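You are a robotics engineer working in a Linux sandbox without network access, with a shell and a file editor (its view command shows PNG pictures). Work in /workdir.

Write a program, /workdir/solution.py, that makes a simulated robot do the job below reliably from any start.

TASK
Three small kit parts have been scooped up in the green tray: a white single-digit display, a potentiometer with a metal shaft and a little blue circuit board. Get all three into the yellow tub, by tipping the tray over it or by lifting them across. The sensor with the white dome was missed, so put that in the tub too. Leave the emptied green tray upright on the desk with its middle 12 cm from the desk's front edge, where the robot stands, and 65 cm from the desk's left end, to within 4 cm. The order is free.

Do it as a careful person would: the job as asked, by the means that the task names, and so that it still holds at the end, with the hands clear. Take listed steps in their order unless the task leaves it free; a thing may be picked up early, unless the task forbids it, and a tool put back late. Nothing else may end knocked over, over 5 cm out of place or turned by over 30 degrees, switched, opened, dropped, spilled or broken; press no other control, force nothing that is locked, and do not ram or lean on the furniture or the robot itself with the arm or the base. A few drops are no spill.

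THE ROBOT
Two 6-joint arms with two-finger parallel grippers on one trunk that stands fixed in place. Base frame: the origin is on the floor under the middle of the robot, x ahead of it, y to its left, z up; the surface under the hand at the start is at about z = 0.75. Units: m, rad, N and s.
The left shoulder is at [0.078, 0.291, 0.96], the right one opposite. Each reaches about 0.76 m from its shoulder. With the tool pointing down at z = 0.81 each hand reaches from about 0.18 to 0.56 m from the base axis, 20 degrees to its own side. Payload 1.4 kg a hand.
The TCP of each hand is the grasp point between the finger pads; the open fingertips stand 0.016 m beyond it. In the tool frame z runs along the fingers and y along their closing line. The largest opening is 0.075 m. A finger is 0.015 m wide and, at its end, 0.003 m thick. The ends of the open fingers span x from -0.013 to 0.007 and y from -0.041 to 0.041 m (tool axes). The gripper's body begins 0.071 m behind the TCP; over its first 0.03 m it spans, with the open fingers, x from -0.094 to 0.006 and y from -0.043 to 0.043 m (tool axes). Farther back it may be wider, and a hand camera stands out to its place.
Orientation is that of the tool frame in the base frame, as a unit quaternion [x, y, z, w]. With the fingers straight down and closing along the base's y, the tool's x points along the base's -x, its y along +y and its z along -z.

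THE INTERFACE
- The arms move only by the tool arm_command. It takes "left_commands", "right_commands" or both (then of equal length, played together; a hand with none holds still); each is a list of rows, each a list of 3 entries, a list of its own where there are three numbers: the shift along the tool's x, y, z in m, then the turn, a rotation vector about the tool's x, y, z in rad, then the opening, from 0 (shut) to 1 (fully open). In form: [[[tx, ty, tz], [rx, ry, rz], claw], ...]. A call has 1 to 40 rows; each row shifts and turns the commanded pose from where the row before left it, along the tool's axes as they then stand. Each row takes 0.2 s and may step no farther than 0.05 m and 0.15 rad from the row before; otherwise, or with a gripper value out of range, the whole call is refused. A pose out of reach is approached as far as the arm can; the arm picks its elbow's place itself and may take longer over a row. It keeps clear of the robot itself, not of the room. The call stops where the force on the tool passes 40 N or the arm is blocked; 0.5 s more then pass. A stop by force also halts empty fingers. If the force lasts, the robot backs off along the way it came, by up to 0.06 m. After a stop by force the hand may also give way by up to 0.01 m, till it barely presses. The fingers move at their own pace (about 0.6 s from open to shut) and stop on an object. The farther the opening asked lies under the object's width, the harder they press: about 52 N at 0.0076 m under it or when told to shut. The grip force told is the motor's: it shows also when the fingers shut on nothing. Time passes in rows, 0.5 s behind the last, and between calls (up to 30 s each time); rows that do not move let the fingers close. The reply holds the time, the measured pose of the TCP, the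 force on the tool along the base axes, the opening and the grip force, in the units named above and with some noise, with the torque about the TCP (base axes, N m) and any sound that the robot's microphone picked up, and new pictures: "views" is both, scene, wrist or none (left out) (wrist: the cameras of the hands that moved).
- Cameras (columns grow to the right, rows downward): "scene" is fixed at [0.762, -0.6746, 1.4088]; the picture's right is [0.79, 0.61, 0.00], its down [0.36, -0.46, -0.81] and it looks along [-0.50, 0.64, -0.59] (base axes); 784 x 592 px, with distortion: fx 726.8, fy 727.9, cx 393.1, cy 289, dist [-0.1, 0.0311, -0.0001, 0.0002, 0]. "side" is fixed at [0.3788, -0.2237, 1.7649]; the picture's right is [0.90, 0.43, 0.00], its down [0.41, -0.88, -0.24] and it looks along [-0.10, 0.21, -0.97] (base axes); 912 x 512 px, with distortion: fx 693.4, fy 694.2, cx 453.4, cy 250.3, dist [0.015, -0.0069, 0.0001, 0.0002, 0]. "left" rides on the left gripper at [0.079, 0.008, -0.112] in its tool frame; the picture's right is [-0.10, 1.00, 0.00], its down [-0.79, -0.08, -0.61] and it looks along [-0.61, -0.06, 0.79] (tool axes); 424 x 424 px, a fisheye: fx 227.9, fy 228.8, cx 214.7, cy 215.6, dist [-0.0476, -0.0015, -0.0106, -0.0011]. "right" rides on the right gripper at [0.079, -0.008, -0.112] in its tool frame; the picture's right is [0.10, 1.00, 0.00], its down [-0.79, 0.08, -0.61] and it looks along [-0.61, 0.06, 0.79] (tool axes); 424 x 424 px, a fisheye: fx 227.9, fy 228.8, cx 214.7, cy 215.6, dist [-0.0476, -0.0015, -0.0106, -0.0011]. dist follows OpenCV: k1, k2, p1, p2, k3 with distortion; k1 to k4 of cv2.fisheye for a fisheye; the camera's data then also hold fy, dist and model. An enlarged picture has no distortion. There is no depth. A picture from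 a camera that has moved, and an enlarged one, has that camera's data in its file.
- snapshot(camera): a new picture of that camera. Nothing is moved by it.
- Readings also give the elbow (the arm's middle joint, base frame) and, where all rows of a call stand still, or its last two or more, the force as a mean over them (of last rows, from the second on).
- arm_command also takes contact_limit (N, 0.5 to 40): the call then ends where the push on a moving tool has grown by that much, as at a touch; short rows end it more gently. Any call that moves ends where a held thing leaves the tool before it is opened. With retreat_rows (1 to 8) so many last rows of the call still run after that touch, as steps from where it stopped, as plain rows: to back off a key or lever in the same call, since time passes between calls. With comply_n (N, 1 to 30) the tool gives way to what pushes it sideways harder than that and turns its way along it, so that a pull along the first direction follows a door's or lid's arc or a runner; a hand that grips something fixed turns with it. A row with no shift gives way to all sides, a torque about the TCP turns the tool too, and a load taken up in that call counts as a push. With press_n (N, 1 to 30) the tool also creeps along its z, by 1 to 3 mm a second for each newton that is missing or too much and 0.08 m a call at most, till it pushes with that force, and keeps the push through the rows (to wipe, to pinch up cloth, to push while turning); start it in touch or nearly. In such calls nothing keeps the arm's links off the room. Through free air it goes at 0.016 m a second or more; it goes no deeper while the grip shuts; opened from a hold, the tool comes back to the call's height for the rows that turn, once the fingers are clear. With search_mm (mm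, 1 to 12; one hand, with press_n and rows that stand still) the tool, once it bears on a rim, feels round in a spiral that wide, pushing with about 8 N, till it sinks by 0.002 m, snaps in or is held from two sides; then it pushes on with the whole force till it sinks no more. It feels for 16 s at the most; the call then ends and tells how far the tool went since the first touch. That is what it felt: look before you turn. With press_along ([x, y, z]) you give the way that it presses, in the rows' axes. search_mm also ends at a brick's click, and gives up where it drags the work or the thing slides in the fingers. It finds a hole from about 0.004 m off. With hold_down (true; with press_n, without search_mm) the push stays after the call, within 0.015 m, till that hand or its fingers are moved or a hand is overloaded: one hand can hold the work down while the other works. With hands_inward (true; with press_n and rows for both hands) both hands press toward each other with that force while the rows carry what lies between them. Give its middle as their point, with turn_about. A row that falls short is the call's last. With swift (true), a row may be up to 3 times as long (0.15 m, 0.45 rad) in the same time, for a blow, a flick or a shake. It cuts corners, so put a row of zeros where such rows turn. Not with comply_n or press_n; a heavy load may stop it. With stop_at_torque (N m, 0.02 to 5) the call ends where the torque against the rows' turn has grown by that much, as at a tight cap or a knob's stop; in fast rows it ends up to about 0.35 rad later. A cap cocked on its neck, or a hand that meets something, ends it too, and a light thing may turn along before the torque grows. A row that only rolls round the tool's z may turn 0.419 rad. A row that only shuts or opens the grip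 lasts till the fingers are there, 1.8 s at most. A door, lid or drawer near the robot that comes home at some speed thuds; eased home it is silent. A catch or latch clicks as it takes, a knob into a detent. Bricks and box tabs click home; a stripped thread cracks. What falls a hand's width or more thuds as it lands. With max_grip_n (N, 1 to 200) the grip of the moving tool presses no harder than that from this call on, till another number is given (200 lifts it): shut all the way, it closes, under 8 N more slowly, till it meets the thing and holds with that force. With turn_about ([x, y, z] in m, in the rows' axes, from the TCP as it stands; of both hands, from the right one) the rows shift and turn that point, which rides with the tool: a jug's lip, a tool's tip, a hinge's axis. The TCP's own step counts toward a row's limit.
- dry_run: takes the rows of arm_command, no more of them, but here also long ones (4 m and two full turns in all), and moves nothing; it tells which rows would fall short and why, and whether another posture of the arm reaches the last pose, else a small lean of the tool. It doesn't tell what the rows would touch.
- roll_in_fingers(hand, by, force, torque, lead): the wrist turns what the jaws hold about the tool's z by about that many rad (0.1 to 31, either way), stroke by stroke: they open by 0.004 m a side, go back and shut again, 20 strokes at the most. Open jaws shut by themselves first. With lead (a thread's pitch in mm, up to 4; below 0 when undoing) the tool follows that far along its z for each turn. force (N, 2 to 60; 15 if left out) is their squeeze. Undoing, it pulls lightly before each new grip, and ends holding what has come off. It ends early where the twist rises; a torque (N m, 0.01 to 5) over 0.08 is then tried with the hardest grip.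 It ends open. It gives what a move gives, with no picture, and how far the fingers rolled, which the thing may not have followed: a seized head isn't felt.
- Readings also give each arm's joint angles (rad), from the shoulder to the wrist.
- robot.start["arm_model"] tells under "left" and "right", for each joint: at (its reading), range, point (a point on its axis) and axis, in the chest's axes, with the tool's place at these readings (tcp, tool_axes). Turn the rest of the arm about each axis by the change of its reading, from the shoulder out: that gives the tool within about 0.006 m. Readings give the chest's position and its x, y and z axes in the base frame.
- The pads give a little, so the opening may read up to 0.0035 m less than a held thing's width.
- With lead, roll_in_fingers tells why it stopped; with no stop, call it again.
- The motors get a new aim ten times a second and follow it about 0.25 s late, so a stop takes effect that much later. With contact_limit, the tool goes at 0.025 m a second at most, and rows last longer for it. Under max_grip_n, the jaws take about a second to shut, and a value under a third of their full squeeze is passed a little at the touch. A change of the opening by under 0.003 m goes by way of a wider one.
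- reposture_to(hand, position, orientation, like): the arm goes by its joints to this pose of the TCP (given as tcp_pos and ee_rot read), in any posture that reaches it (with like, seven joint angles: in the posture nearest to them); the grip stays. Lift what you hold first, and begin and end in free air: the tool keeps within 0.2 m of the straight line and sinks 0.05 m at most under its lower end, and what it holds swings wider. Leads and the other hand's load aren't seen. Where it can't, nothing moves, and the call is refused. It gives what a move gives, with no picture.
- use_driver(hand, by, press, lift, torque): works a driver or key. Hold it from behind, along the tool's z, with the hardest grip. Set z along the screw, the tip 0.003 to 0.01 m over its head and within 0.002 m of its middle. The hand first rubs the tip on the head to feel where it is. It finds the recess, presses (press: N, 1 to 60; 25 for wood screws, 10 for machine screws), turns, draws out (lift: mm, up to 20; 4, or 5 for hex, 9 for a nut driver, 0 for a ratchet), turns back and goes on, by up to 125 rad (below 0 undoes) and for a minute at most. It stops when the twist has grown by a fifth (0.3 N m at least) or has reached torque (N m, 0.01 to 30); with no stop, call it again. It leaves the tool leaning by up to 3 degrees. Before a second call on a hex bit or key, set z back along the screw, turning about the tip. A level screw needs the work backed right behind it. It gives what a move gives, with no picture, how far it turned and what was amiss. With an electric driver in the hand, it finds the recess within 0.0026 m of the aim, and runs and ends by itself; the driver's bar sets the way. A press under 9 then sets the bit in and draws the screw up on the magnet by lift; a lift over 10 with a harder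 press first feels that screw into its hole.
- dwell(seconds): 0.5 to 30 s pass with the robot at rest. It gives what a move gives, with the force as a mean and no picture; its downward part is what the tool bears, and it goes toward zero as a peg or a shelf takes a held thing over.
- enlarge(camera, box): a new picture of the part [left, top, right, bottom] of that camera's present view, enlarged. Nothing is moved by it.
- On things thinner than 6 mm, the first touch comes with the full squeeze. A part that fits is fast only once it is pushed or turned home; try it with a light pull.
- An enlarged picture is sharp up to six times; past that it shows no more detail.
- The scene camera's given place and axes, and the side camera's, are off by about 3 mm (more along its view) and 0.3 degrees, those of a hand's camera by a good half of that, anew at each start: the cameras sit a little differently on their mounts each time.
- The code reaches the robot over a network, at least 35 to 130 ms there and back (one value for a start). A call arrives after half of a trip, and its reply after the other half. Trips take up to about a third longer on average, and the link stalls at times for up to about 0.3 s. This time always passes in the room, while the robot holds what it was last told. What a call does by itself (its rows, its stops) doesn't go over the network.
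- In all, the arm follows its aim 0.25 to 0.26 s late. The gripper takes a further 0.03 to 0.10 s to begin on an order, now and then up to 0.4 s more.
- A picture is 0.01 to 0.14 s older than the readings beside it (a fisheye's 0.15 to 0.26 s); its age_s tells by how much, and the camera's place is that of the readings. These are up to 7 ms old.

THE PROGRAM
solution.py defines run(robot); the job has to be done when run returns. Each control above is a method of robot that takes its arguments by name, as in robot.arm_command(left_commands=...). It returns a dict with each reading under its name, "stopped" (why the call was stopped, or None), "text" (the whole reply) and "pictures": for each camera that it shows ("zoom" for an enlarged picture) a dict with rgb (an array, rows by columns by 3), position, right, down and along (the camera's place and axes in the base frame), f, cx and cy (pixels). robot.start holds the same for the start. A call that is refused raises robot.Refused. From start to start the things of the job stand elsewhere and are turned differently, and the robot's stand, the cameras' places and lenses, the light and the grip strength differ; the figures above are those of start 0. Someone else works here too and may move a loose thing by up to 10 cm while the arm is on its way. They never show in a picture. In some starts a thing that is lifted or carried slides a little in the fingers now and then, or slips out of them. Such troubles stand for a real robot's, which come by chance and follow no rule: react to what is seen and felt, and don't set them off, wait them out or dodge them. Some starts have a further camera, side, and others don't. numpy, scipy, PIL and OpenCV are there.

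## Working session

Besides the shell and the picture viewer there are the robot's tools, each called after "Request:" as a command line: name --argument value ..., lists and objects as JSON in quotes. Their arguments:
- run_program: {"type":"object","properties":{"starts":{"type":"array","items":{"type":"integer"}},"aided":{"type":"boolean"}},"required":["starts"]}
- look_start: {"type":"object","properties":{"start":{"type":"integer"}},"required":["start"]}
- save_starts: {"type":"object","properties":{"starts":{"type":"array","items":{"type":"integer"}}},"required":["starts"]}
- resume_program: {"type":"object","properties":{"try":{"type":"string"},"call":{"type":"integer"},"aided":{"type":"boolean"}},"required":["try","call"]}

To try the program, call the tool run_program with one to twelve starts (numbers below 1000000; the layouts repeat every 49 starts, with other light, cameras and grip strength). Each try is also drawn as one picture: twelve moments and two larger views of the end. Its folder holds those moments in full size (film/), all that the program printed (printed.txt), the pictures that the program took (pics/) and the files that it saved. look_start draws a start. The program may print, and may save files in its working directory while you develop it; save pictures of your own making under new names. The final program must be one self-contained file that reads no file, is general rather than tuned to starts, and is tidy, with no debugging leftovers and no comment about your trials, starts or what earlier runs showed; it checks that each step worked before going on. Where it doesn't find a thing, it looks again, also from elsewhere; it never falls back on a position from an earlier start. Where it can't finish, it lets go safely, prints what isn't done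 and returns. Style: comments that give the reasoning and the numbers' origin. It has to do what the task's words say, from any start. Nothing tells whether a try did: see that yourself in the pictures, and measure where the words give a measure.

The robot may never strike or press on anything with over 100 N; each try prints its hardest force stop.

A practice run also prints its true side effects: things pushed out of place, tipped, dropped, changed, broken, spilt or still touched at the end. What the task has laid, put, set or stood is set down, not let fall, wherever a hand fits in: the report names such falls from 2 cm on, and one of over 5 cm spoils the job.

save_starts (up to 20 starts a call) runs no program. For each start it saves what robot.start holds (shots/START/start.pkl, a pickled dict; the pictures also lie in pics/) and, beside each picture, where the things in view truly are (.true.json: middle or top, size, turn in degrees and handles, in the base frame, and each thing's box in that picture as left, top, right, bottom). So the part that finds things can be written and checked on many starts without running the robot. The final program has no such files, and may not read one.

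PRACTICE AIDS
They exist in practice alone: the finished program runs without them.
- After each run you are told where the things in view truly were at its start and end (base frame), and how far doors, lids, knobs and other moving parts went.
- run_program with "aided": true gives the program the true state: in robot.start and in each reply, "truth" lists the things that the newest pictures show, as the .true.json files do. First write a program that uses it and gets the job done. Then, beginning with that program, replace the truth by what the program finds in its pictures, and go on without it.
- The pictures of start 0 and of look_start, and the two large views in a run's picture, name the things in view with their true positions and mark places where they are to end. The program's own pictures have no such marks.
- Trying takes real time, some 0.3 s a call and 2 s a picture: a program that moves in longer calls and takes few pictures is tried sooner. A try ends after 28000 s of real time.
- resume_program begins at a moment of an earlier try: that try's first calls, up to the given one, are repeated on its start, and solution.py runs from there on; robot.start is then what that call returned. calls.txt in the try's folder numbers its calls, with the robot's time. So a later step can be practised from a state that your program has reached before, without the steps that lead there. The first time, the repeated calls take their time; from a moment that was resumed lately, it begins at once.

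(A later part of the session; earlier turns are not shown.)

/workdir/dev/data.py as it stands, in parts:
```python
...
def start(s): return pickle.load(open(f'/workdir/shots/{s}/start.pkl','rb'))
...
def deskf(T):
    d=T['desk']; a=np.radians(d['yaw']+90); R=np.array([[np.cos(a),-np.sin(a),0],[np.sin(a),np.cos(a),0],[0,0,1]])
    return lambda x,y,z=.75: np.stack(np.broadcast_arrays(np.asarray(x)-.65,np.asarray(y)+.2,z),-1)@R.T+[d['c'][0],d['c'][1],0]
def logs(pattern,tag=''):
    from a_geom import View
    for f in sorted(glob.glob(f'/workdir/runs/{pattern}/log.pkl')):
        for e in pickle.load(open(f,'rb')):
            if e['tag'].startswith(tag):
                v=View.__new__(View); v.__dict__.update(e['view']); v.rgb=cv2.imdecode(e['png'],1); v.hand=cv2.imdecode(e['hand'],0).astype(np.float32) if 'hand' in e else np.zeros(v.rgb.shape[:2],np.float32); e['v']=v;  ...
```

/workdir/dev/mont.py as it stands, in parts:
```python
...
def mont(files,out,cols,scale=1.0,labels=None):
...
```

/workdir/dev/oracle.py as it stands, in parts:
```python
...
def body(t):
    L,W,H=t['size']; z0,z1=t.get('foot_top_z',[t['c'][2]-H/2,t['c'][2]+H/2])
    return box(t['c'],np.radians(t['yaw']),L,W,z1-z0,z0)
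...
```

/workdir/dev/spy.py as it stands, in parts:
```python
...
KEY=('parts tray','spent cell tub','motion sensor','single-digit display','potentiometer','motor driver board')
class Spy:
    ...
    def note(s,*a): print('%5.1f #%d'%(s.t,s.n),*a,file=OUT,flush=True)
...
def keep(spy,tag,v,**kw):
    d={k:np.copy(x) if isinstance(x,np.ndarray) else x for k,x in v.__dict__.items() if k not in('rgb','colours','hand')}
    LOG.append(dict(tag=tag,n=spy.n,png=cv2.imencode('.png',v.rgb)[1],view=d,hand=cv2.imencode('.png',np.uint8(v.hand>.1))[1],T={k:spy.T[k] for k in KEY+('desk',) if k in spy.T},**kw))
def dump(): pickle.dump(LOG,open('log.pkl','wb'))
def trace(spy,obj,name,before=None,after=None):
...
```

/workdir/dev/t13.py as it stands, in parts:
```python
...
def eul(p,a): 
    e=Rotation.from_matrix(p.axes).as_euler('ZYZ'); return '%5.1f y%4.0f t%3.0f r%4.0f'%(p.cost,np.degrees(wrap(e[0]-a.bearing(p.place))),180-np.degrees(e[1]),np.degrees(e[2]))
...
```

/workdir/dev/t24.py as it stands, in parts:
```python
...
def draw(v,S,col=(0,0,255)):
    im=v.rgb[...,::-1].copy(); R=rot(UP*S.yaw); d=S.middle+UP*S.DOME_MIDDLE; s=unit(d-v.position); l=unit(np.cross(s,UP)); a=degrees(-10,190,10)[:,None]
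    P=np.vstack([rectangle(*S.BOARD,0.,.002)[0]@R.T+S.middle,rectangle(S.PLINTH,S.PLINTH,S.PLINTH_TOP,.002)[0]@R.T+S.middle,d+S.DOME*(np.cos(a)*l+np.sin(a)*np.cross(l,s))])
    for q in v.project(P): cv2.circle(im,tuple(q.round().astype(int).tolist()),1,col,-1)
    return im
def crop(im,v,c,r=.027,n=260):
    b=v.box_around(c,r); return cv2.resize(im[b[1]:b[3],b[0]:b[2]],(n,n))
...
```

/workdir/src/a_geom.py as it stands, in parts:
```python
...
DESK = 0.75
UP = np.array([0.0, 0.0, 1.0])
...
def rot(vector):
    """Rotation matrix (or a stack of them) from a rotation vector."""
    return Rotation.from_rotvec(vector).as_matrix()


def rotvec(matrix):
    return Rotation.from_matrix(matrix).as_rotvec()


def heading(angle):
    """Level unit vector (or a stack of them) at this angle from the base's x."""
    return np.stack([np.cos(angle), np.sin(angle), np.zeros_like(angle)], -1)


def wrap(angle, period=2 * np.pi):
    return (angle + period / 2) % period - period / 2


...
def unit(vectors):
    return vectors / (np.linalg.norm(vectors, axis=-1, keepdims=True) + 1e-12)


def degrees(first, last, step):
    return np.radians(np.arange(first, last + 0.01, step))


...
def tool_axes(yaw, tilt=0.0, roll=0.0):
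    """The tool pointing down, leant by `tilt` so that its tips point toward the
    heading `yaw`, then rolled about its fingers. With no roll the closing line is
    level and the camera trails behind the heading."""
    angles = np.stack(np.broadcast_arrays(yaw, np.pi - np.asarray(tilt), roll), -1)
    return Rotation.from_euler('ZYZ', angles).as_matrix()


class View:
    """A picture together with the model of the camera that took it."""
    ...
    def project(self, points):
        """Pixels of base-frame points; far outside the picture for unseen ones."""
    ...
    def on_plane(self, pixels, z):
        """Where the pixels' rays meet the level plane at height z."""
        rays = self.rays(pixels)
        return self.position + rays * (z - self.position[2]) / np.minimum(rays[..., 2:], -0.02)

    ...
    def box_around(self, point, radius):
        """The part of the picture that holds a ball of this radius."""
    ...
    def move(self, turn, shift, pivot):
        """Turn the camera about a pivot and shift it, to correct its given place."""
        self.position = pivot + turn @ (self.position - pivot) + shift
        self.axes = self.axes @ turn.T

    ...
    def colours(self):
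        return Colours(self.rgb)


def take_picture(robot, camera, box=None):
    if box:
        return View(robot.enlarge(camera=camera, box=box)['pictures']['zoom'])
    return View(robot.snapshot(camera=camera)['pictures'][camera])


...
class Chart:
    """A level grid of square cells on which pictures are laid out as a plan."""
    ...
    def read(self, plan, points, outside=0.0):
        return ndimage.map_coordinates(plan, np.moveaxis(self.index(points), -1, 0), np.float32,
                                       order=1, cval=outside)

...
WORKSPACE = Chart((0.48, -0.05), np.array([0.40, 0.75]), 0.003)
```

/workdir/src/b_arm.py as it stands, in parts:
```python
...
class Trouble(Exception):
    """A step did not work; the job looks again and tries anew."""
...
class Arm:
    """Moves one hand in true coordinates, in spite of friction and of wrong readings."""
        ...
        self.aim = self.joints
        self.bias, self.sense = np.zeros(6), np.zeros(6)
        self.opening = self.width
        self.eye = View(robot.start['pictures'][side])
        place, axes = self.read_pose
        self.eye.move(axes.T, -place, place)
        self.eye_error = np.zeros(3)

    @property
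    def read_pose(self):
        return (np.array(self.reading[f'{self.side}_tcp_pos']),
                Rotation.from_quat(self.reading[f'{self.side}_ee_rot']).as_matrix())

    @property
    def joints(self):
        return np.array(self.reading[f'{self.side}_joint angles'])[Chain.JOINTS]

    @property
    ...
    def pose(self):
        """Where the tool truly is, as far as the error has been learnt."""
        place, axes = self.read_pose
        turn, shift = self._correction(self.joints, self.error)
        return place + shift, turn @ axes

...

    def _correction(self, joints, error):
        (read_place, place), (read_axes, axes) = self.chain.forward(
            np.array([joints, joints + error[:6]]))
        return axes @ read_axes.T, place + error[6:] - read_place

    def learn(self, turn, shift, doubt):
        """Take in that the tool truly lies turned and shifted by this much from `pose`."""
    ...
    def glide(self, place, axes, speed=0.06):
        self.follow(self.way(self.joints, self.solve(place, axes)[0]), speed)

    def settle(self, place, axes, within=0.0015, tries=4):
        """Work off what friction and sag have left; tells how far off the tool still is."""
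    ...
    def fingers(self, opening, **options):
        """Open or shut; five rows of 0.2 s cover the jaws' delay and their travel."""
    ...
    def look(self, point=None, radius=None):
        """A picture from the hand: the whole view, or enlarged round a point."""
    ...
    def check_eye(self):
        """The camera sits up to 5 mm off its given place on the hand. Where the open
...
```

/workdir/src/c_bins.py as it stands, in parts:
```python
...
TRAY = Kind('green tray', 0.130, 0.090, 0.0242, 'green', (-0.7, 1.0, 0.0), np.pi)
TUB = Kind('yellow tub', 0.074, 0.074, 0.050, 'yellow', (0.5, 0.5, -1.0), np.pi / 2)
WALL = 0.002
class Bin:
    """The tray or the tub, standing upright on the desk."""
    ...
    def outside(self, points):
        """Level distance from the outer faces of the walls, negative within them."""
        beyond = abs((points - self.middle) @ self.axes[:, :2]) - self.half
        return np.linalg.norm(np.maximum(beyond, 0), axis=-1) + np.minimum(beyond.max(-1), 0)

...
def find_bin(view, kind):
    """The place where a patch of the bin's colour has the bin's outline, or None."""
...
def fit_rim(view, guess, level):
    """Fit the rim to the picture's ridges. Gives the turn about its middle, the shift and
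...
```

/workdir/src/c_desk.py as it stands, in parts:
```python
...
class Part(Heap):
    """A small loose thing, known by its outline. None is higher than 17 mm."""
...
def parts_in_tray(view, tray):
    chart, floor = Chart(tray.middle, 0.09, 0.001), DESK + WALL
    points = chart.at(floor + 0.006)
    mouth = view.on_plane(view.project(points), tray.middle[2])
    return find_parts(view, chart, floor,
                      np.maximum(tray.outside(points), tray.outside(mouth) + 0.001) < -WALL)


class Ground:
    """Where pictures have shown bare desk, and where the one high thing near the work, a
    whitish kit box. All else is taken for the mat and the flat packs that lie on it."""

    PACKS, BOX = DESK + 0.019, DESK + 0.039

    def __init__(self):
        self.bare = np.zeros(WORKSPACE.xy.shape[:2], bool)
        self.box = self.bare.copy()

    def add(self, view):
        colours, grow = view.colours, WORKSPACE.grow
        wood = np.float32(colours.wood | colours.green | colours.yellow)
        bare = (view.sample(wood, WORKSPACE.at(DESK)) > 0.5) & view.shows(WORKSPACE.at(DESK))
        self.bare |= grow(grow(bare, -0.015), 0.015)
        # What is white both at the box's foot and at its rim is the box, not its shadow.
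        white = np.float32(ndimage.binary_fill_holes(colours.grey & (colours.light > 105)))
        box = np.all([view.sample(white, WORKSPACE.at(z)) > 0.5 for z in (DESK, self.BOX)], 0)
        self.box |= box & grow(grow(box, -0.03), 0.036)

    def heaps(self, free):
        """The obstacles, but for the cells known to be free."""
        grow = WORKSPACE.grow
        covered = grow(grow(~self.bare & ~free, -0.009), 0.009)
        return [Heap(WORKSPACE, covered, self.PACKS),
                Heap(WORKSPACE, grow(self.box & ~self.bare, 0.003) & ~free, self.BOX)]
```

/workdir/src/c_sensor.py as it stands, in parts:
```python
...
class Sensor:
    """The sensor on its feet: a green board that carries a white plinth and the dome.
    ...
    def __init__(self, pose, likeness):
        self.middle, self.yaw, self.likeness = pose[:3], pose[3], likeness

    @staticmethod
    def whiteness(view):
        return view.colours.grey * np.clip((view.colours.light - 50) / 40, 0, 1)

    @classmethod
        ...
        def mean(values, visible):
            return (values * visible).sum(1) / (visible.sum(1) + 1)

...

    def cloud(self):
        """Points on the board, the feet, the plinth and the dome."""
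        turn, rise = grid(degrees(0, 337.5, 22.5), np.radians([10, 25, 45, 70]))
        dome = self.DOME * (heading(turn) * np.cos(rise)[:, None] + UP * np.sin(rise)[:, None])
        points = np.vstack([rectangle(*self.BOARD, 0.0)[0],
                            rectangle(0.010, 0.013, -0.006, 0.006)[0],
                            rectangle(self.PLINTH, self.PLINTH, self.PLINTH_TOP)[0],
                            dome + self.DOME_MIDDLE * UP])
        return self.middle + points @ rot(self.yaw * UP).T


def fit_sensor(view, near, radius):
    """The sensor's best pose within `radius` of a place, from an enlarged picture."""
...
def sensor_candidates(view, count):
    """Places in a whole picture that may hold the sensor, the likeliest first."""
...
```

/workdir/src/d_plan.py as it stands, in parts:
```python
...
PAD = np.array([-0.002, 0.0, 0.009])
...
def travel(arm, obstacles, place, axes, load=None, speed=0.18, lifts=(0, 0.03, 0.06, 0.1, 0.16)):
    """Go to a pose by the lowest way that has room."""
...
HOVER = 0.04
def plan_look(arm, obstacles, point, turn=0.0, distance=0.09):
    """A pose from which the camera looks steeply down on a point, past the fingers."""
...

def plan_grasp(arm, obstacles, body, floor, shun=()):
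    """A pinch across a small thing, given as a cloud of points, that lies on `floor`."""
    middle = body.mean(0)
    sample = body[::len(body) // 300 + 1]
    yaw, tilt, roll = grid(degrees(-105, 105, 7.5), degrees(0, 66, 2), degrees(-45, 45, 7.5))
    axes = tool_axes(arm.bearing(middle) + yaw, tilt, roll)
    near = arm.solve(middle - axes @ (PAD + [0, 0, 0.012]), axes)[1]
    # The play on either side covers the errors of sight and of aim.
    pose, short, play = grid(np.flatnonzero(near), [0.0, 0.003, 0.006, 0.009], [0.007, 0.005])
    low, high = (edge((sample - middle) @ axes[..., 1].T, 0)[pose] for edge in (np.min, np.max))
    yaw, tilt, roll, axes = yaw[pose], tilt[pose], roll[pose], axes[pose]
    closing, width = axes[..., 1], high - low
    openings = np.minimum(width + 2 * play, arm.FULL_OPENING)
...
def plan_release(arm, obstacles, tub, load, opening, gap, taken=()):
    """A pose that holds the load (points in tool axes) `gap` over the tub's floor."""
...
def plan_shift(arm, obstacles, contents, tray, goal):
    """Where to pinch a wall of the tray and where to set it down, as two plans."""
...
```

```bash
cd /workdir; python - <<'E'
s=open('src/c_desk.py').read()
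s=s.replace('''        white = np.float32(ndimage.binary_fill_holes(colours.grey & (colours.light > 105)))
''','''        bright = colours.light > 1.45 * np.median(colours.light[colours.wood])
        white = np.float32(ndimage.binary_fill_holes(colours.grey & bright))
''')
open('src/c_desk.py','w').write(s)
s=open('src/c_sensor.py').read()
s=s.replace('''        self.middle, self.yaw, self.likeness = pose[:3], pose[3], likeness
''','''        self.middle, self.yaw, self.likeness = pose[:3], pose[3], likeness

    @property
    def floor(self):
        return self.middle[2] - self.FEET
''').replace("    def cloud(self):","    @property\n    def cloud(self):")
open('src/c_sensor.py','w').write(s)
s=open('src/d_plan.py').read()
s=s.replace('''def plan_grasp(arm, obstacles, body, floor, shun=()):
    """A pinch across a small thing, given as a cloud of points, that lies on `floor`."""
    middle = body.mean(0)
    sample = body[::len(body) // 300 + 1]
''','''def plan_grasp(arm, obstacles, thing, shun=()):
    """A pinch across a small thing, if possible not along a closing line in `shun`."""
    middle, floor, sample = thing.middle, thing.floor, thing.cloud
''')
open('src/d_plan.py','w').write(s)
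E
cat > src/f_job.py <<'E'
from d_plan import *


# ---------------------------------------------------------------- the job

class Job:
    def __init__(self, robot):
        self.robot = robot
        self.arms = [Arm(robot, 'left'), Arm(robot, 'right')]
        self.fixed = {name: View(picture) for name, picture in robot.start['pictures'].items()
                      if name not in ('left', 'right')}
        self.ground = Ground()
        self.bins, self.goal, self.sensor = {}, None, None
        self.parts = None
        self.sensor_done = False
        self.spots, self.shun = [], []
        self.carrier = None

    # What stands in the way

    def clutter(self, around=None):
        cells = WORKSPACE.at(DESK)
        free = np.zeros(cells.shape[:2], bool)
        for known in self.bins.values():
            free |= known.outside(cells) < 0.008
        if around is not None:
            # A thing that is to be taken stands free by at least a finger's thickness.
            free |= np.linalg.norm((cells - around.middle)[..., :2], axis=-1) < 0.029
        return self.ground.heaps(free)

    def obstacles(self, around=None):
        return [*self.clutter(around), *self.bins.values()]

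    # Arms

    def park(self, arm):
        """Beside its own shoulder a hand is clear of the other arm and of the cameras."""
        bearing = arm.outward * np.radians(50)
        place = arm.chain.base * [1, 1, 0] + 0.25 * heading(bearing) + 0.96 * UP
        at, axes = arm.pose
        if arm.span(at) < 0.22 and at[2] > 0.9:
            # Folded so tightly, the hand would sweep its camera through the shoulder.
            arm.glide(at + 0.08 * heading(arm.bearing(at)) + 0.04 * UP, axes, speed=0.12)
        if np.linalg.norm(at - place) > 0.03:
            travel(arm, self.obstacles(), place, tool_axes(bearing, np.radians(20)))

    def use(self, arm):
        """Give one arm the room, and learn its errors if they are not known yet."""
        for other in self.arms:
            if other is not arm:
                self.park(other)
        if not arm.sightings:
            self.park(arm)
            arm.check_eye()
            for kind in (TUB, TRAY):
                self.inspect(arm, kind)
                self.ground.add(arm.look())

    def look_from_above(self, arm, point, turn=0.0):
        plan = plan_look(arm, self.obstacles(), point, turn)
        if plan.place is None:
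            raise Trouble(f'the {arm.side} hand cannot get over what it is to look at')
        arm.opening = plan.opening
        travel(arm, self.obstacles(), plan.place, plan.axes)

    # Tray and tub

    def survey(self):
        """With the arms out of the way, find tray and tub from the fixed cameras."""
        for arm in self.arms:
            self.park(arm)
        self.fixed = {name: take_picture(self.robot, name) for name in self.fixed}
        for kind in (TRAY, TUB):
            best = 0.3
            for name, view in self.fixed.items():
                guess = find_bin(view, kind)
                box = guess and view.box_around(guess.middle, kind.length / 2 + 0.04)
                if box:
                    turn, shift, share = fit_rim(take_picture(self.robot, name, box), guess, level=True)
                    if share > best:
                        best, self.bins[kind] = share, Bin(kind, guess.middle + shift, guess.yaw + turn[2])
                if best > 0.7:
                    break

    def inspect(self, arm, kind, turn=0.0):
        """Look closely at a bin, learning both its place and the arm's error. Gives the
        picture, with its camera set exactly to the bin."""
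        for _ in range(3):
            known = self.bins[kind]
            self.look_from_above(arm, known.middle, turn)
            view = arm.look(known.middle, kind.length / 2 + 0.04)
            guess = find_bin(view, kind)
            turned, shift, share = fit_rim(view, guess, level=False) if guess else (0, 0, 0)
            if share < 0.5:
                self.search(arm, kind)
                continue
            middle, axes = guess.middle + shift, rot(turned) @ guess.axes
            yaw = np.arctan2(axes[1, 0], axes[0, 0])
            twist = wrap(known.yaw - yaw, kind.period)
            slack = 1.0 if arm.sightings else 3.0
            unmoved = (np.linalg.norm(middle - known.middle) < 0.014 * slack
                       and abs(twist) < np.radians(4) * slack)
            true = Bin(kind, known.middle, yaw + twist) if unmoved else Bin(kind, middle, yaw)
            place, tool = arm.pose
            righting = true.axes @ axes.T
            doubt = np.array([0.008, 0.008, 0.02, 0.004, 0.004, 0.001])
            if not unmoved:
                doubt[2:5] = 1.0
            arm.learn(righting, true.middle + righting @ (place - middle) - place, doubt)
            change = arm.pose[1] @ tool.T
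            long_side = change @ axes[:, 0]
            found = Bin(kind, arm.pose[0] + change @ (middle - place),
                        np.arctan2(long_side[1], long_side[0]))
            view.move(found.axes @ axes.T, found.middle - middle, middle)
            self.bins[kind] = found
            return view
        raise Trouble(f'the {kind.name} was not seen from close by')

    def search(self, arm, kind):
        """Find a bin that is not where it was."""
        found = find_bin(arm.look(), kind)
        if not found:
            raise Trouble(f'the {kind.name} is out of sight')
        self.bins[kind] = found

    def glance(self, arm, kind):
        """Check a bin's place from where the hand is; tells how far it was off."""
        known = self.bins[kind]
        view = arm.look(known.middle, kind.length / 2 + 0.03)
        for guess in (known, None):
            guess = guess or find_bin(view, kind)
            turned, shift, share = fit_rim(view, guess, level=True) if guess else (0, 0, 0)
            if share > 0.35:
                self.bins[kind] = Bin(kind, guess.middle + shift, guess.yaw + turned[2])
                break
        else:
            self.search(arm, kind)
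        found = self.bins[kind]
        return (np.linalg.norm(found.middle - known.middle)
                + kind.length / 2 * abs(wrap(found.yaw - known.yaw, kind.period)))

    def hover(self, arm, plan, obstacles):
        arm.opening = plan.opening
        travel(arm, obstacles, plan.place + HOVER * UP, plan.axes)

    def approach(self, arm, plan, back):
        """Come in two stages, so that the hand is in line before it is among things. If
        it then stays well short, it has met something."""
        arm.glide(plan.place + back, plan.axes)
        arm.settle(plan.place + back, plan.axes, within=0.0015, tries=3)
        arm.glide(plan.place, plan.axes, speed=0.03)
        return arm.settle(plan.place, plan.axes, tries=2) < 0.007

    def carried(self, plan, before):
        """A plan that has gone along with the tray since it stood as `before`."""
        now = self.bins[TRAY]
        turn = rot(UP * wrap(now.yaw - before.yaw, TRAY.period))
        return plan._replace(place=now.middle + turn @ (plan.place - before.middle), axes=turn @ plan.axes)

    def shift_tray(self):
        def plans(arm):
            return plan_shift(arm, [*self.clutter(), self.bins[TUB]], self.parts or [],
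                              self.bins[TRAY], self.goal)

        arm = min(self.arms, key=lambda arm: plans(arm)[0].cost + 8 * arm.span(self.goal))
        self.use(arm)
        self.parts = parts_in_tray(self.inspect(arm, TRAY), self.bins[TRAY])
        pinch, end = plans(arm)
        if pinch.place is None:
            raise Trouble('the tray is out of reach')
        self.hover(arm, pinch, self.obstacles())
        tray = self.bins[TRAY]
        if self.glance(arm, TRAY) > 0.012:
            return
        pinch, tray = self.carried(pinch, tray), self.bins[TRAY]
        if not self.approach(arm, pinch, -0.02 * pinch.axes[:, 2]):
            raise Trouble("the fingers did not get over the tray's wall")
        if not 0.0004 < arm.fingers(0.0, max_grip_n=35) < 0.005:
            raise Trouble("the fingers do not hold the tray's wall")
        rim = tray.rim()[0][::3]
        load = (np.vstack([rim, rim - 0.016 * UP]) - pinch.place) @ pinch.axes
        arm.glide(pinch.place + 0.008 * UP, pinch.axes, speed=0.03)
        travel(arm, [self.clutter()[1], self.bins[TUB]], end.place + 0.008 * UP, end.axes, load, speed=0.07)
        arm.glide(end.place, end.axes, speed=0.03)
        arm.settle(end.place, end.axes, within=0.003, tries=2)
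        turn = end.axes @ pinch.axes.T
        self.bins[TRAY] = Bin(TRAY, end.place + turn @ (tray.middle - pinch.place),
                              tray.yaw + rotvec(turn)[2])
        arm.fingers(pinch.opening)
        arm.glide(end.place + HOVER * UP, end.axes)

    # Small things

    def best_arm(self, thing):
        """The arm that can both take a thing there and set it down in the tub."""
        load = PAD + 0.012 * np.vstack([np.eye(3), -np.eye(3)])

        def cost(arm):
            return (plan_grasp(arm, self.obstacles(thing), thing).cost
                    + plan_release(arm, self.obstacles(), self.bins[TUB], load, 0.034, 0.012).cost
                    + 8 * arm.span(thing.middle))

        return min(self.arms, key=cost)

    def move_part(self):
        if self.carrier is None:
            chart = Chart(self.bins[TRAY].middle, 0.02, 0.002)
            disc = np.linalg.norm(chart.xy - self.bins[TRAY].middle[:2], axis=-1) < 0.012
            self.carrier = self.best_arm(Part(chart, disc, DESK + WALL))
        arm = self.carrier
        self.use(arm)
        self.parts = parts_in_tray(self.inspect(arm, TRAY), self.bins[TRAY])
        if not self.parts:
            return
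        tray, obstacles = self.bins[TRAY], self.obstacles()
        plan, part = min(((plan_grasp(arm, obstacles + [p for p in self.parts if p is not part],
                                      part, self.shun), part) for part in self.parts),
                         key=lambda option: option[0].cost)
        if plan.place is None:
            raise Trouble('the parts are out of reach')
        self.hover(arm, plan, obstacles)
        if self.glance(arm, TRAY) < 0.012:
            load = (part.cloud - plan.place) @ plan.axes
            self.deliver(arm, self.pick(arm, self.carried(plan, tray), load))

    def find_sensor(self, camera, view, look):
        """Enlarge the likeliest places of a whole picture until one shows the sensor."""
        for place in sensor_candidates(view, 6):
            zoom = look(place)
            sensor = fit_sensor(zoom, place, 0.012)
            if sensor.likeness > 0.45:
                sensor.middle = zoom.on_plane(zoom.project(sensor.middle), Sensor.STANDING)
                return sensor
        return None

    def locate_sensor(self):
        self.survey()
        for name, view in self.fixed.items():
            found = self.find_sensor(name, view, lambda place: take_picture(
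                self.robot, name, view.box_around(place, 0.04)))
            if found:
                return found
        raise Trouble('the sensor was not found')

    def sight_sensor(self, arm):
        """Measure the sensor from the hand; tells how far it was from where it was known."""
        known = self.sensor
        found = fit_sensor(arm.look(known.middle, 0.04), known.middle, 0.022)
        if found.likeness < 0.35:
            self.sensor = None
            raise Trouble('the sensor is not where it was')
        shift = np.r_[known.middle[:2], Sensor.STANDING] - found.middle
        slack = 0.004 if np.linalg.norm(shift) < 0.02 else 1.0
        place = arm.pose[0]
        arm.learn(np.eye(3), shift, np.array([1, 1, 1, slack, slack, 0.001]))
        found.middle = found.middle + arm.pose[0] - place
        self.sensor = found
        return np.linalg.norm(shift) + 0.016 * abs(wrap(found.yaw - known.yaw, np.pi))

    def move_sensor(self):
        self.sensor = self.sensor or self.locate_sensor()
        arm = self.best_arm(self.sensor)
        self.use(arm)
        self.look_from_above(arm, self.sensor.middle)
        self.sight_sensor(arm)
        for _ in range(3):
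            before = self.sensor
            plan = plan_grasp(arm, self.obstacles(before), before, self.shun)
            if plan.place is None:
                raise Trouble('the sensor is out of reach')
            self.hover(arm, plan, self.obstacles(before))
            if self.sight_sensor(arm) < 0.005:
                break
        plan = plan._replace(place=plan.place + self.sensor.middle - before.middle)
        load = self.pick(arm, plan, (self.sensor.cloud - plan.place) @ plan.axes)
        self.sensor = None
        self.deliver(arm, load)
        self.sensor_done = True

    def pick(self, arm, plan, load):
        """Pinch and lift a thing whose points are given in tool axes."""
        self.shun.append(plan.axes[:, 1])
        if not self.approach(arm, plan, -0.02 * plan.axes[:, 2]):
            raise Trouble('the fingers met something on their way in')
        if arm.fingers(0.0, max_grip_n=20) < 0.003:
            raise Trouble('the fingers caught nothing')
        arm.glide(plan.place + 0.03 * UP, plan.axes)
        if arm.width < 0.003:
            raise Trouble('the thing did not come along')
        self.shun.clear()
        return load[::len(load) // 60 + 1]

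    def deliver(self, arm, load):
        gap = 0.014 if self.spots else 0.007

        def release():
            plan = plan_release(arm, self.obstacles(), self.bins[TUB], load, arm.width + 0.009, gap, self.spots)
            if plan.place is None:
                raise Trouble('the tub is out of reach')
            return plan

        plan = release()
        for _ in range(4):
            travel(arm, self.obstacles(), plan.place + (0.062 - gap) * UP, plan.axes, load, speed=0.12)
            off = self.glance(arm, TUB)
            if off > 0.0015:
                plan = release()
            if off < 0.008:
                break
        else:
            raise Trouble('the tub does not stay in one place')
        travel(arm, self.obstacles(), plan.place + (0.058 - gap) * UP, plan.axes, load, speed=0.08)
        self.approach(arm, plan, (0.052 - gap) * UP)
        if arm.width < 0.003:
            raise Trouble('the thing has slipped out')
        arm.fingers(plan.opening)
        self.spots.append(np.r_[(plan.place + plan.axes @ load.mean(0))[:2], self.bins[TUB].middle[2]])
        arm.glide(plan.place + 0.06 * UP, plan.axes)

    def recover(self):
        for arm in self.arms:
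            place, axes = arm.pose
            if place[2] < 0.9:
                arm.fingers(max(arm.width + 0.008, 0.02))
                arm.glide(place + 0.05 * UP, axes)
        self.survey()

    def step(self):
        if not self.bins:
            self.survey()
            for view in self.fixed.values():
                self.ground.add(view)
        elif self.goal is None:
            self.find_goal()
        elif np.linalg.norm((self.bins[TRAY].middle - self.goal)[:2]) > 0.022:
            self.shift_tray()
        elif self.parts != []:
            self.move_part()
        elif not self.sensor_done:
            self.move_sensor()
        else:
            return True
E
python - <<'E'
s=open('/workdir/src/b_arm.py').read()
s=s.replace('''    def _correction(''','''    def span(self, point):
        return np.linalg.norm((point - self.chain.base)[:2])

    def _correction(''')
open('/workdir/src/b_arm.py','w').write(s)
E
cat > dev/watch.py <<'E'
from spy import *
import f_job,d_plan
from f_job import *
from t13 import eul
from data import deskf
def instrument(S,J):
    T=S.T; mm=lambda x:(np.asarray(x)*1000).round(1)
    def err(k):
        t=T.get(KEY[0] if k is TRAY else KEY[1]); b=J.bins.get(k)
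        if not b: return ['none']
        if not t: return [b.middle[:2].round(3),np.degrees(b.yaw).round(1)]
        return mm((b.middle-t['c'])[:2]),np.degrees(wrap(b.yaw-np.radians(t['yaw']),k.period)).round(1)
    def insp(r,arm,k,*a): S.note('inspect',arm.side,k.name,*err(k),np.degrees(arm.error[:6]).round(1),mm(arm.error[6:]).round()); keep(S,'inspect '+k.name,r,bin=(J.bins[k].middle,J.bins[k].yaw))
    trace(S,J,'inspect',after=insp)
    trace(S,J,'glance',after=lambda r,arm,k:S.note('glance',k.name,mm(r),*err(k)))
    def surv(r):
        S.note('survey',*err(TRAY),*err(TUB))
        for c,v in J.fixed.items(): keep(S,'parked '+c,v)
    trace(S,J,'survey',after=surv)
    trace(S,J,'search',before=lambda arm,k:S.note('SEARCH',k.name))
    trace(S,J,'approach',after=lambda r,arm,p,*a:S.note('approach',arm.side,r,eul(p,arm),'o',mm(p.opening),'err',mm(arm.pose[0]-p.place)))
    trace(S,J,'sight_sensor',after=lambda r,arm:S.note('sight',mm(r),round(J.sensor.likeness,2),J.sensor.middle,np.degrees(J.sensor.yaw).round()))
    for n in('shift_tray','move_part','move_sensor','find_goal','recover','move_stray','final_check'):
        if hasattr(J,n): trace(S,J,n,before=lambda *a,n=n:S.note('==',n))
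    for a in J.arms:
        trace(S,a,'fingers',after=lambda r,o,**k:S.note('  fingers',round(o,4),r))
        trace(S,a,'check_eye',after=lambda r,a=a:S.note('  eye',a.side,r,mm(a.eye_error)))
        trace(S,a,'look',after=lambda r,*p,a=a:keep(S,('zoom ' if p else 'wide ')+a.side,r,pose=a.pose,at=p))
    if not hasattr(f_job,'_fs'):
        f_job._fs=f_job.fit_sensor
        def fs(v,near,r):
            x=f_job._fs(v,near,r); S.note('  fit_sensor',near,round(x.likeness,2)); keep(S,'sensor',v,near=near,r=r); return x
        f_job.fit_sensor=fs
        f_job._pt=f_job.parts_in_tray
        def pt(v,t):
            x=f_job._pt(v,t); S.note('  parts',[int(p.area*1e6) for p in x]); return x
        f_job.parts_in_tray=pt
def run(robot):
    S=Spy(robot); J=Job(S); T=S.T
    def find_goal():
        a=J.arms[0]; J.use(a); J.goal=deskf(T)(.28,.1); yaw=np.radians(T['desk']['yaw']+180)-.2; b=min(yaw,np.radians(55))
        travel(a,J.obstacles(),a.chain.base*[1,1,0]+heading(b)*.3+UP*1.12,tool_axes(yaw,np.radians(18))); keep(S,'lookout',a.look())
    J.find_goal=find_goal; instrument(S,J); bad=0
    try:
        for _ in range(20):
            try:
                if J.step(): break
            except Trouble as e:
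                S.note('TROUBLE',e); print('TROUBLE',e); J.recover(); bad+=1
                if bad>3: break
        J.survey(); keep(S,'tub end',J.inspect(J.carrier,TUB)); J.park(J.carrier)
    except Exception: S.note(traceback.format_exc()); print('CRASH')
    dump()
E
echo "import sys; sys.path.insert(0,'/workdir/dev')
from watch import run" > solution.py; cd dev; python -c "import watch"
```

```text
(no output)
```

Request:
run_program --starts '[8,0]' --aided true

```text
start 8: the program ran to its end; ended at 394 s after 218 calls; force stops 0; side effects: none; picture: runs/013_start8/film.png
truly, at the start (base frame, m): motion sensor middle [0.719, -0.007, 0.764], turned -34.0 degrees; spent cell tub top [0.374, 0.068, 0.752], turned 136.0 degrees; motor driver board middle [0.537, 0.2, 0.76], turned -90.0 degrees; single-digit display middle [0.475, 0.197, 0.759], turned -90.0 degrees; potentiometer middle [0.506, 0.205, 0.762], turned -90.0 degrees; parts tray middle [0.493, 0.21, 0.763], turned 0.0 degrees; desk middle [0.75, -0.1, 0.375], turned -90.0 degrees; spent cell tub middle [0.374, 0.068, 0.775], turned 136.0 degrees; potentiometer shaft middle [0.518, 0.2, 0.762], turned to 0.0 degrees (shut 0.0, open 300.0); fan rig switch middle [0.599, -0.57, 0.779], slid to 0.0 (shut 0.0, open 0.008); fresh alkaline cell middle [0.657, -0.39, 0.761], turned -90.0 degrees; sleeved remote control middle [0.62, -0.244, 0.756], turned -168.0 degrees; jumper wire middle [0.634, 0.071, 0.755], turned 0.0 degrees; jumper wire middle [0.638, 0.074, 0.755], turned 0.0 degrees; fresh alkaline cell middle [0.674, -0.39, 0.761], turned -90.0 degrees; fan rig shaft middle [0.638, -0.624, 0.821], turned to 0.0 degrees (shut 0.0, open 360.0)
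truly, at the end (base frame, m): motion sensor middle [0.732, -0.004, 0.764], turned -5.0 degrees; spent cell tub top [0.374, 0.068, 0.752], turned 136.0 degrees; motor driver board middle [0.365, 0.082, 0.758], turned -129.0 degrees; single-digit display middle [0.384, 0.06, 0.758], turned -141.0 degrees; potentiometer middle [0.387, 0.06, 0.771], turned -53.0 degrees; parts tray middle [0.385, 0.213, 0.762], turned 0.0 degrees; desk middle [0.75, -0.1, 0.375], turned -90.0 degrees; fan rig switch middle [0.599, -0.57, 0.779], slid to 0.0 (shut 0.0, open 0.008); speed knob middle [0.595, -0.656, 0.782], turned to 0.0 degrees (shut 0.0, open 270.0)
truly, parts that move: potentiometer shaft turns from 0 (shut) to 300 (open) degrees: 0 at the start, 0 to 0 on the way, 0 at the end; fan rig switch slides from 0 (shut) to 8 (open) mm: 0 at the start, 0 to 0 on the way, 0 at the end; fan rig shaft turns from 0 (shut) to 360 (open) degrees: 0 at the start, 0 to 0 on the way, 0 at the end; speed knob turns from 0 (shut) to 270 (open) degrees: 0 at the start, 0 to 0 on the way, 0 at the end; kit box lid turns from 0 (shut) to 186 (open) degrees: 186 at the start, 186 to 186 on the way, 186 at the end; left kit box clip turns from 0 (shut) to 80 (open) degrees: 80 at the start, 80 to 80 on the way, 80 at the end; contact spring slides from 0 (shut) to 8 (open) mm: -0 at the start, -0 to -0 on the way, -0 at the end
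TROUBLE the fingers caught nothing
TROUBLE the fingers caught nothing
TROUBLE the fingers met something on their way in
TROUBLE the fingers caught nothing

start 0: the program ran to its end; ended at 267 s after 166 calls; force stops 0; side effects: none; picture: runs/013_start0/film.png
truly, at the start (base frame, m): motion sensor middle [0.619, -0.107, 0.764], turned -34.0 degrees; spent cell tub top [0.281, -0.13, 0.752], turned 21.0 degrees; motor driver board middle [0.437, 0.1, 0.76], turned -90.0 degrees; single-digit display middle [0.375, 0.097, 0.759], turned -90.0 degrees; potentiometer middle [0.406, 0.105, 0.762], turned -90.0 degrees; parts tray middle [0.392, 0.11, 0.763], turned 0.0 degrees; desk middle [0.65, -0.2, 0.375], turned -90.0 degrees; remote right key middle [0.515, -0.37, 0.759], slid to -0.0 (shut 0.0, open 0.0); remote three key middle [0.511, -0.352, 0.759], slid to -0.0 (shut 0.0, open 0.0); remote six key middle [0.509, -0.342, 0.759], slid to -0.0 (shut 0.0, open 0.0); remote nine key middle [0.506, -0.332, 0.759], slid to -0.0 (shut 0.0, open 0.0); remote hash key middle [0.504, -0.322, 0.759], slid to -0.0 (shut 0.0, open 0.0); remote up key middle [0.529, -0.378, 0.759], slid to -0.0 (shut 0.0, open 0.0); remote ok key middle [0.526, -0.368, 0.759], slid to -0.0 (shut 0.0, open 0.0); remote down key middle [0.524, -0.359, 0.759], slid to -0.0 (shut 0.0, open 0.0); remote two key middle [0.521, -0.349, 0.759], slid to -0.0 (shut 0.0, open 0.0)
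truly, at the end (base frame, m): motion sensor middle [0.275, -0.132, 0.77], turned -79.0 degrees; spent cell tub top [0.283, -0.135, 0.752], turned 18.0 degrees; motor driver board middle [0.284, -0.149, 0.758], turned -170.0 degrees; single-digit display middle [0.295, -0.123, 0.758], turned -179.0 degrees; potentiometer middle [0.299, -0.146, 0.766], turned -115.0 degrees; parts tray middle [0.288, 0.092, 0.762], turned 2.0 degrees; desk middle [0.65, -0.2, 0.375], turned -90.0 degrees; pliers middle [0.492, 0.66, 0.758], turned -98.0 degrees; remote right key middle [0.515, -0.37, 0.759], slid to -0.0 (shut 0.0, open 0.0); fan rig switch middle [0.499, -0.67, 0.779], slid to 0.0 (shut 0.0, open 0.008); remote three key middle [0.511, -0.352, 0.759], slid to -0.0 (shut 0.0, open 0.0); remote six key middle [0.509, -0.342, 0.759], slid to -0.0 (shut 0.0, open 0.0); remote nine key middle [0.506, -0.332, 0.759], slid to -0.0 (shut 0.0, open 0.0); remote up key middle [0.529, -0.378, 0.759], slid to -0.0 (shut 0.0, open 0.0); remote ok key middle [0.526, -0.368, 0.759], slid to -0.0 (shut 0.0, open 0.0); remote hash key middle [0.504, -0.322, 0.759], slid to -0.0 (shut 0.0, open 0.0)
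truly, parts that move: remote right key slides from 0 (shut) to 0 (open) mm: -0 at the start, -0 to -0 on the way, -0 at the end; remote three key slides from 0 (shut) to 0 (open) mm: -0 at the start, -0 to -0 on the way, -0 at the end; remote six key slides from 0 (shut) to 0 (open) mm: -0 at the start, -0 to -0 on the way, -0 at the end; remote nine key slides from 0 (shut) to 0 (open) mm: -0 at the start, -0 to -0 on the way, -0 at the end; remote hash key slides from 0 (shut) to 0 (open) mm: -0 at the start, -0 to -0 on the way, -0 at the end; remote up key slides from 0 (shut) to 0 (open) mm: -0 at the start, -0 to -0 on the way, -0 at the end; remote ok key slides from 0 (shut) to 0 (open) mm: -0 at the start, -0 to -0 on the way, -0 at the end; remote down key slides from 0 (shut) to 0 (open) mm: -0 at the start, -0 to -0 on the way, -0 at the end
```

```bash
cd /workdir; grep -v "MOVED [^m]" runs/013_start8/notes.txt | grep -v "MOVED motor" | sed -n '/move_sensor/,$p' | cut -c1-150 | head -62; grep -E "approach|glance|MOVED spent|sight|fingers" runs/013_start0/notes.txt | cut -c1-130
```

```text
164.0 #98 == move_sensor
169.0 #103 survey [-4.7  0.1] -0.5 [-5.7 -0.3] -0.2
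169.0 #104   fit_sensor [ 0.713  -0.011   0.7623] 0.66
182.5 #106   eye right True [ 1.1  0.4 -4.6]
189.0 #109 inspect right yellow tub [-5.  -0.1] -0.3 [ 0.5  0.1  0.1 -0.5  2.3 -1.9] [-5. -1. -3.]
194.9 #114 inspect right green tray [-4.9  1. ] -0.6 [ 0.4  0.3  0.1 -0.2  2.4 -2.3] [-5.  0. -3.]
202.8 #119   fit_sensor [ 0.7134 -0.0087  0.7623] 0.76
202.8 #119 sight 7.9 0.76 [ 0.7133 -0.0115  0.7633] 146.0
209.0 #122   fit_sensor [ 0.7133 -0.0115  0.7633] 0.65
209.0 #122 sight 1.3 0.65 [ 0.7132 -0.0119  0.762 ] 145.0
216.3 #128 approach right True  22.6 y  15 t 54 r -30 o 37.9 err [-1.2 -1.  -2.4]
220.2 #129   fingers 0.0 0.0
220.2 #129 TROUBLE the fingers caught nothing
220.2 #129 == recover
222.0 #130   fingers 0.02 0.02
229.5 #136 survey [-4.7  0.1] -0.5 [-5.7 -0.3] -0.1
229.5 #136 == move_sensor
243.7 #139   fit_sensor [ 0.7132 -0.0119  0.762 ] 0.71
243.7 #139 sight 12.5 0.71 [ 0.7127 -0.0068  0.7641] 163.0
250.4 #142   fit_sensor [ 0.7127 -0.0068  0.7641] 0.6
250.4 #142 sight 7.8 0.6 [ 0.7164 -0.0106  0.7614] 158.0
255.9 #145   fit_sensor [ 0.7164 -0.0106  0.7614] 0.43
255.9 #145 sight 4.6 0.43 [ 0.7157 -0.0077  0.762 ] 162.0
261.4 #149 approach right True  30.5 y  22 t 56 r -30 o 34.5 err [-0.2 -0.5 -0.8]
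264.9 #150    MOVED motion sensor [ 0.721 -0.005  0.764] -> [ 0.726 -0.007  0.764] -17.0 0
264.9 #150   fingers 0.0 0.0
264.9 #150 TROUBLE the fingers caught nothing
264.9 #150 == recover
266.9 #151   fingers 0.02 0.02
274.4 #157 survey [-4.8  0.1] -0.5 [-5.7 -0.3] -0.1
274.4 #157 == move_sensor
288.1 #160   fit_sensor [ 0.7157 -0.0077  0.762 ] 0.74
288.1 #160 sight 4.4 0.74 [ 0.7136 -0.0095  0.7651] 162.0
295.9 #163   fit_sensor [ 0.7136 -0.0095  0.7651] 0.46
295.9 #163 sight 13.9 0.46 [ 0.7161 -0.0172  0.7639] -3.0
303.5 #166   fit_sensor [ 0.7161 -0.0172  0.7639] 0.69
303.5 #166 sight 16.9 0.69 [ 0.7151 -0.0063  0.7628] 162.0
308.8 #169   fit_sensor [ 0.7151 -0.0063  0.7628] 0.73
308.8 #169 sight 6.4 0.73 [ 0.7198 -0.0087  0.7619] 164.0
317.8 #176 approach right False  35.3 y  -7 t 52 r  45 o 38.3 err [-6.9 -2.5 -7.5]
317.8 #176 TROUBLE the fingers met something on their way in
317.8 #176 == recover
319.6 #177   fingers 0.0468 0.0468
327.2 #183 survey [-4.8  0.1] -0.5 [-5.8 -0.3] -0.2
327.2 #183 == move_sensor
339.9 #186   fit_sensor [ 0.7198 -0.0087  0.7619] 0.76
339.9 #186 sight 5.4 0.76 [ 0.7155 -0.0089  0.7634] 166.0
347.0 #189   fit_sensor [ 0.7155 -0.0089  0.7634] 0.58
347.0 #189 sight 8.7 0.58 [ 0.7213 -0.0105  0.7602] 160.0
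351.6 #192   fit_sensor [ 0.7213 -0.0105  0.7602] 0.44
351.6 #192 sight 21.4 0.44 [0.732  0.0056 0.7546] 162.0
355.7 #195   fit_sensor [0.732  0.0056 0.7546] 0.51
355.7 #195 sight 14.6 0.51 [ 0.7241 -0.0031  0.7608] 158.0
363.7 #202 approach right True  68.3 y  23 t 60 r -45 o 34.2 err [0.5 0.8 2.1]
367.0 #203    MOVED motion sensor [ 0.726 -0.007  0.764] -> [ 0.732 -0.004  0.764] -4.0 0
367.0 #203   fingers 0.0 0.0
367.0 #203 TROUBLE the fingers caught nothing
367.0 #203 == recover
368.8 #204   fingers 0.02 0.02
376.9 #210 survey [-4.8  0.1] -0.5 [-5.7 -0.3] -0.2
376.9 #214 survey [-4.8  0.1] -0.5 [-5.5 -0.2] -0.2
389.3 #217 inspect left yellow tub [-6.9 -8.8] 0.4 [ 0.3  1.   0.3 -1.1 -1.7  5.1] [-4.  2.  7.]
 42.5 #27 glance green tray 3.7 [-6.6  2.7] -1.2
 47.2 #31 approach left True   0.7 y  35 t  9 r   0 o 20.0 err [-0.8  0.4 -0.9]
 49.5 #32   fingers 0.0 0.0012
 56.1 #36   fingers 0.02 0.0204
 72.0 #43 glance green tray 2.4 [-6.   2.1] -0.6
 77.2 #48 approach left True   0.8 y  45 t  0 r   0 o 29.0 err [ 1.2 -0.8  0.1]
 79.6 #49   fingers 0.0 0.0132
 87.0 #53 glance yellow tub 4.4 [-4.3  0.9] -1.2
 94.0 #58 approach left True   0.5 y  -8 t 10 r   0 o 22.2 err [ 0.  -1.1 -0.5]
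 95.8 #59   fingers 0.0222 0.0222
109.7 #68 glance green tray 2.4 [-7.5  7. ] -2.0
116.5 #74 approach left True   1.2 y  38 t 20 r   0 o 36.5 err [ 0.3 -0.5  0.3]
119.1 #75   fingers 0.0 0.021
125.9 #77    MOVED spent cell tub [ 0.282 -0.129  0.775] -> [ 0.283 -0.134  0.752] 18.0 None
127.0 #79 glance yellow tub 5.0 [-4.8  2.1] -1.0
134.9 #85 approach left True   1.8 y -15 t 20 r  -0 o 30.0 err [ 1.3 -2.9  2.4]
136.7 #86   fingers 0.03 0.03
147.6 #93 glance green tray 2.3 [-7.   3.5] -1.5
153.0 #98 approach left True   1.8 y -30 t 10 r   0 o 38.4 err [-0.1 -0.5  0.3]
155.6 #99   fingers 0.0 0.0243
163.0 #103 glance yellow tub 4.4 [-1.7 -0.9] -1.2
173.1 #111 approach left True   4.9 y  -0 t 25 r   0 o 33.3 err [ 0.1 -1.8  3.1]
174.9 #112   fingers 0.0333 0.0333
215.9 #137 sight 3.1 0.82 [ 0.6164 -0.1071  0.7625] 144.0
222.1 #140 sight 4.6 0.82 [ 0.614  -0.1089  0.763 ] 144.0
227.2 #144 approach right True   8.7 y  38 t 34 r   0 o 35.1 err [-0.9 -0.8  0.6]
229.6 #145   fingers 0.0 0.024
237.4 #149 glance yellow tub 1.8 [-2.8  4.7] -0.3
244.8 #155 approach right True   4.4 y -24 t  5 r   0 o 33.0 err [ 2.8  1.6 -1.9]
246.8 #156   fingers 0.033 0.033
```

```bash
cd /workdir/dev; cat > t30.py <<'E'
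from t24 import *
ims=[];lab=[]
for e in logs(sys.argv[1],'sensor'):
    v=e['v']; S=fit_sensor(v,e['near'],e['r']); t=e['T'].get('motion sensor')
    print(e['n'],((S.middle-np.r_[t['c'][:2],.7623])*1000).round(1),np.degrees(wrap(S.yaw-np.radians(t['yaw']),np.pi)).round(1),round(S.likeness,2),'elev',np.degrees(np.arcsin(unit(v.position-S.middle)[2])).round(), 'range',np.linalg.norm(v.position-S.middle).round(3))
    ims.append(crop(draw(v,S),v,e['near'],.035,280)); lab.append('%d %.2f'%(e['n'],S.likeness))
mont(ims[:15],'../pics/m.png',5,1,lab)
E
python t30.py 013_start8
```

```text
104 [-4.1  2.5  8.2] -0.7 0.66 elev 62.0 range 0.823
119 [-6.8 -9.   1.9] -0.2 0.76 elev 33.0 range 0.237
122 [-6.  -5.3 -0.6] -1.4 0.65 elev 26.0 range 0.165
139 [-8.2  0.1  2.4] 0.8 0.71 elev 35.0 range 0.242
142 [-4.1 -6.5 -1.3] -3.8 0.6 elev 25.0 range 0.161
145 [-5.4 -2.1 -0.4] -0.0 0.43 elev 19.0 range 0.165
160 [-12.3  -2.6   3.3] -1.4 0.74 elev 33.0 range 0.239
163 [ -9.6 -11.5   2. ] 13.9 0.46 elev 25.0 range 0.157
166 [-10.6   2.5   0.7] -1.0 0.69 elev 23.0 range 0.164
169 [-5.8 -2.  -0.5] 1.0 0.73 elev 26.0 range 0.173
186 [-10.9  -2.    1.2] 2.6 0.76 elev 31.0 range 0.234
189 [-4.  -3.6 -2.5] -3.0 0.58 elev 26.0 range 0.168
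192 [ 5.4 12.4 -8.8] -0.7 0.44 elev 19.0 range 0.183
195 [-2.9  2.9 -1.8] -5.1 0.51 elev 23.0 range 0.155
```

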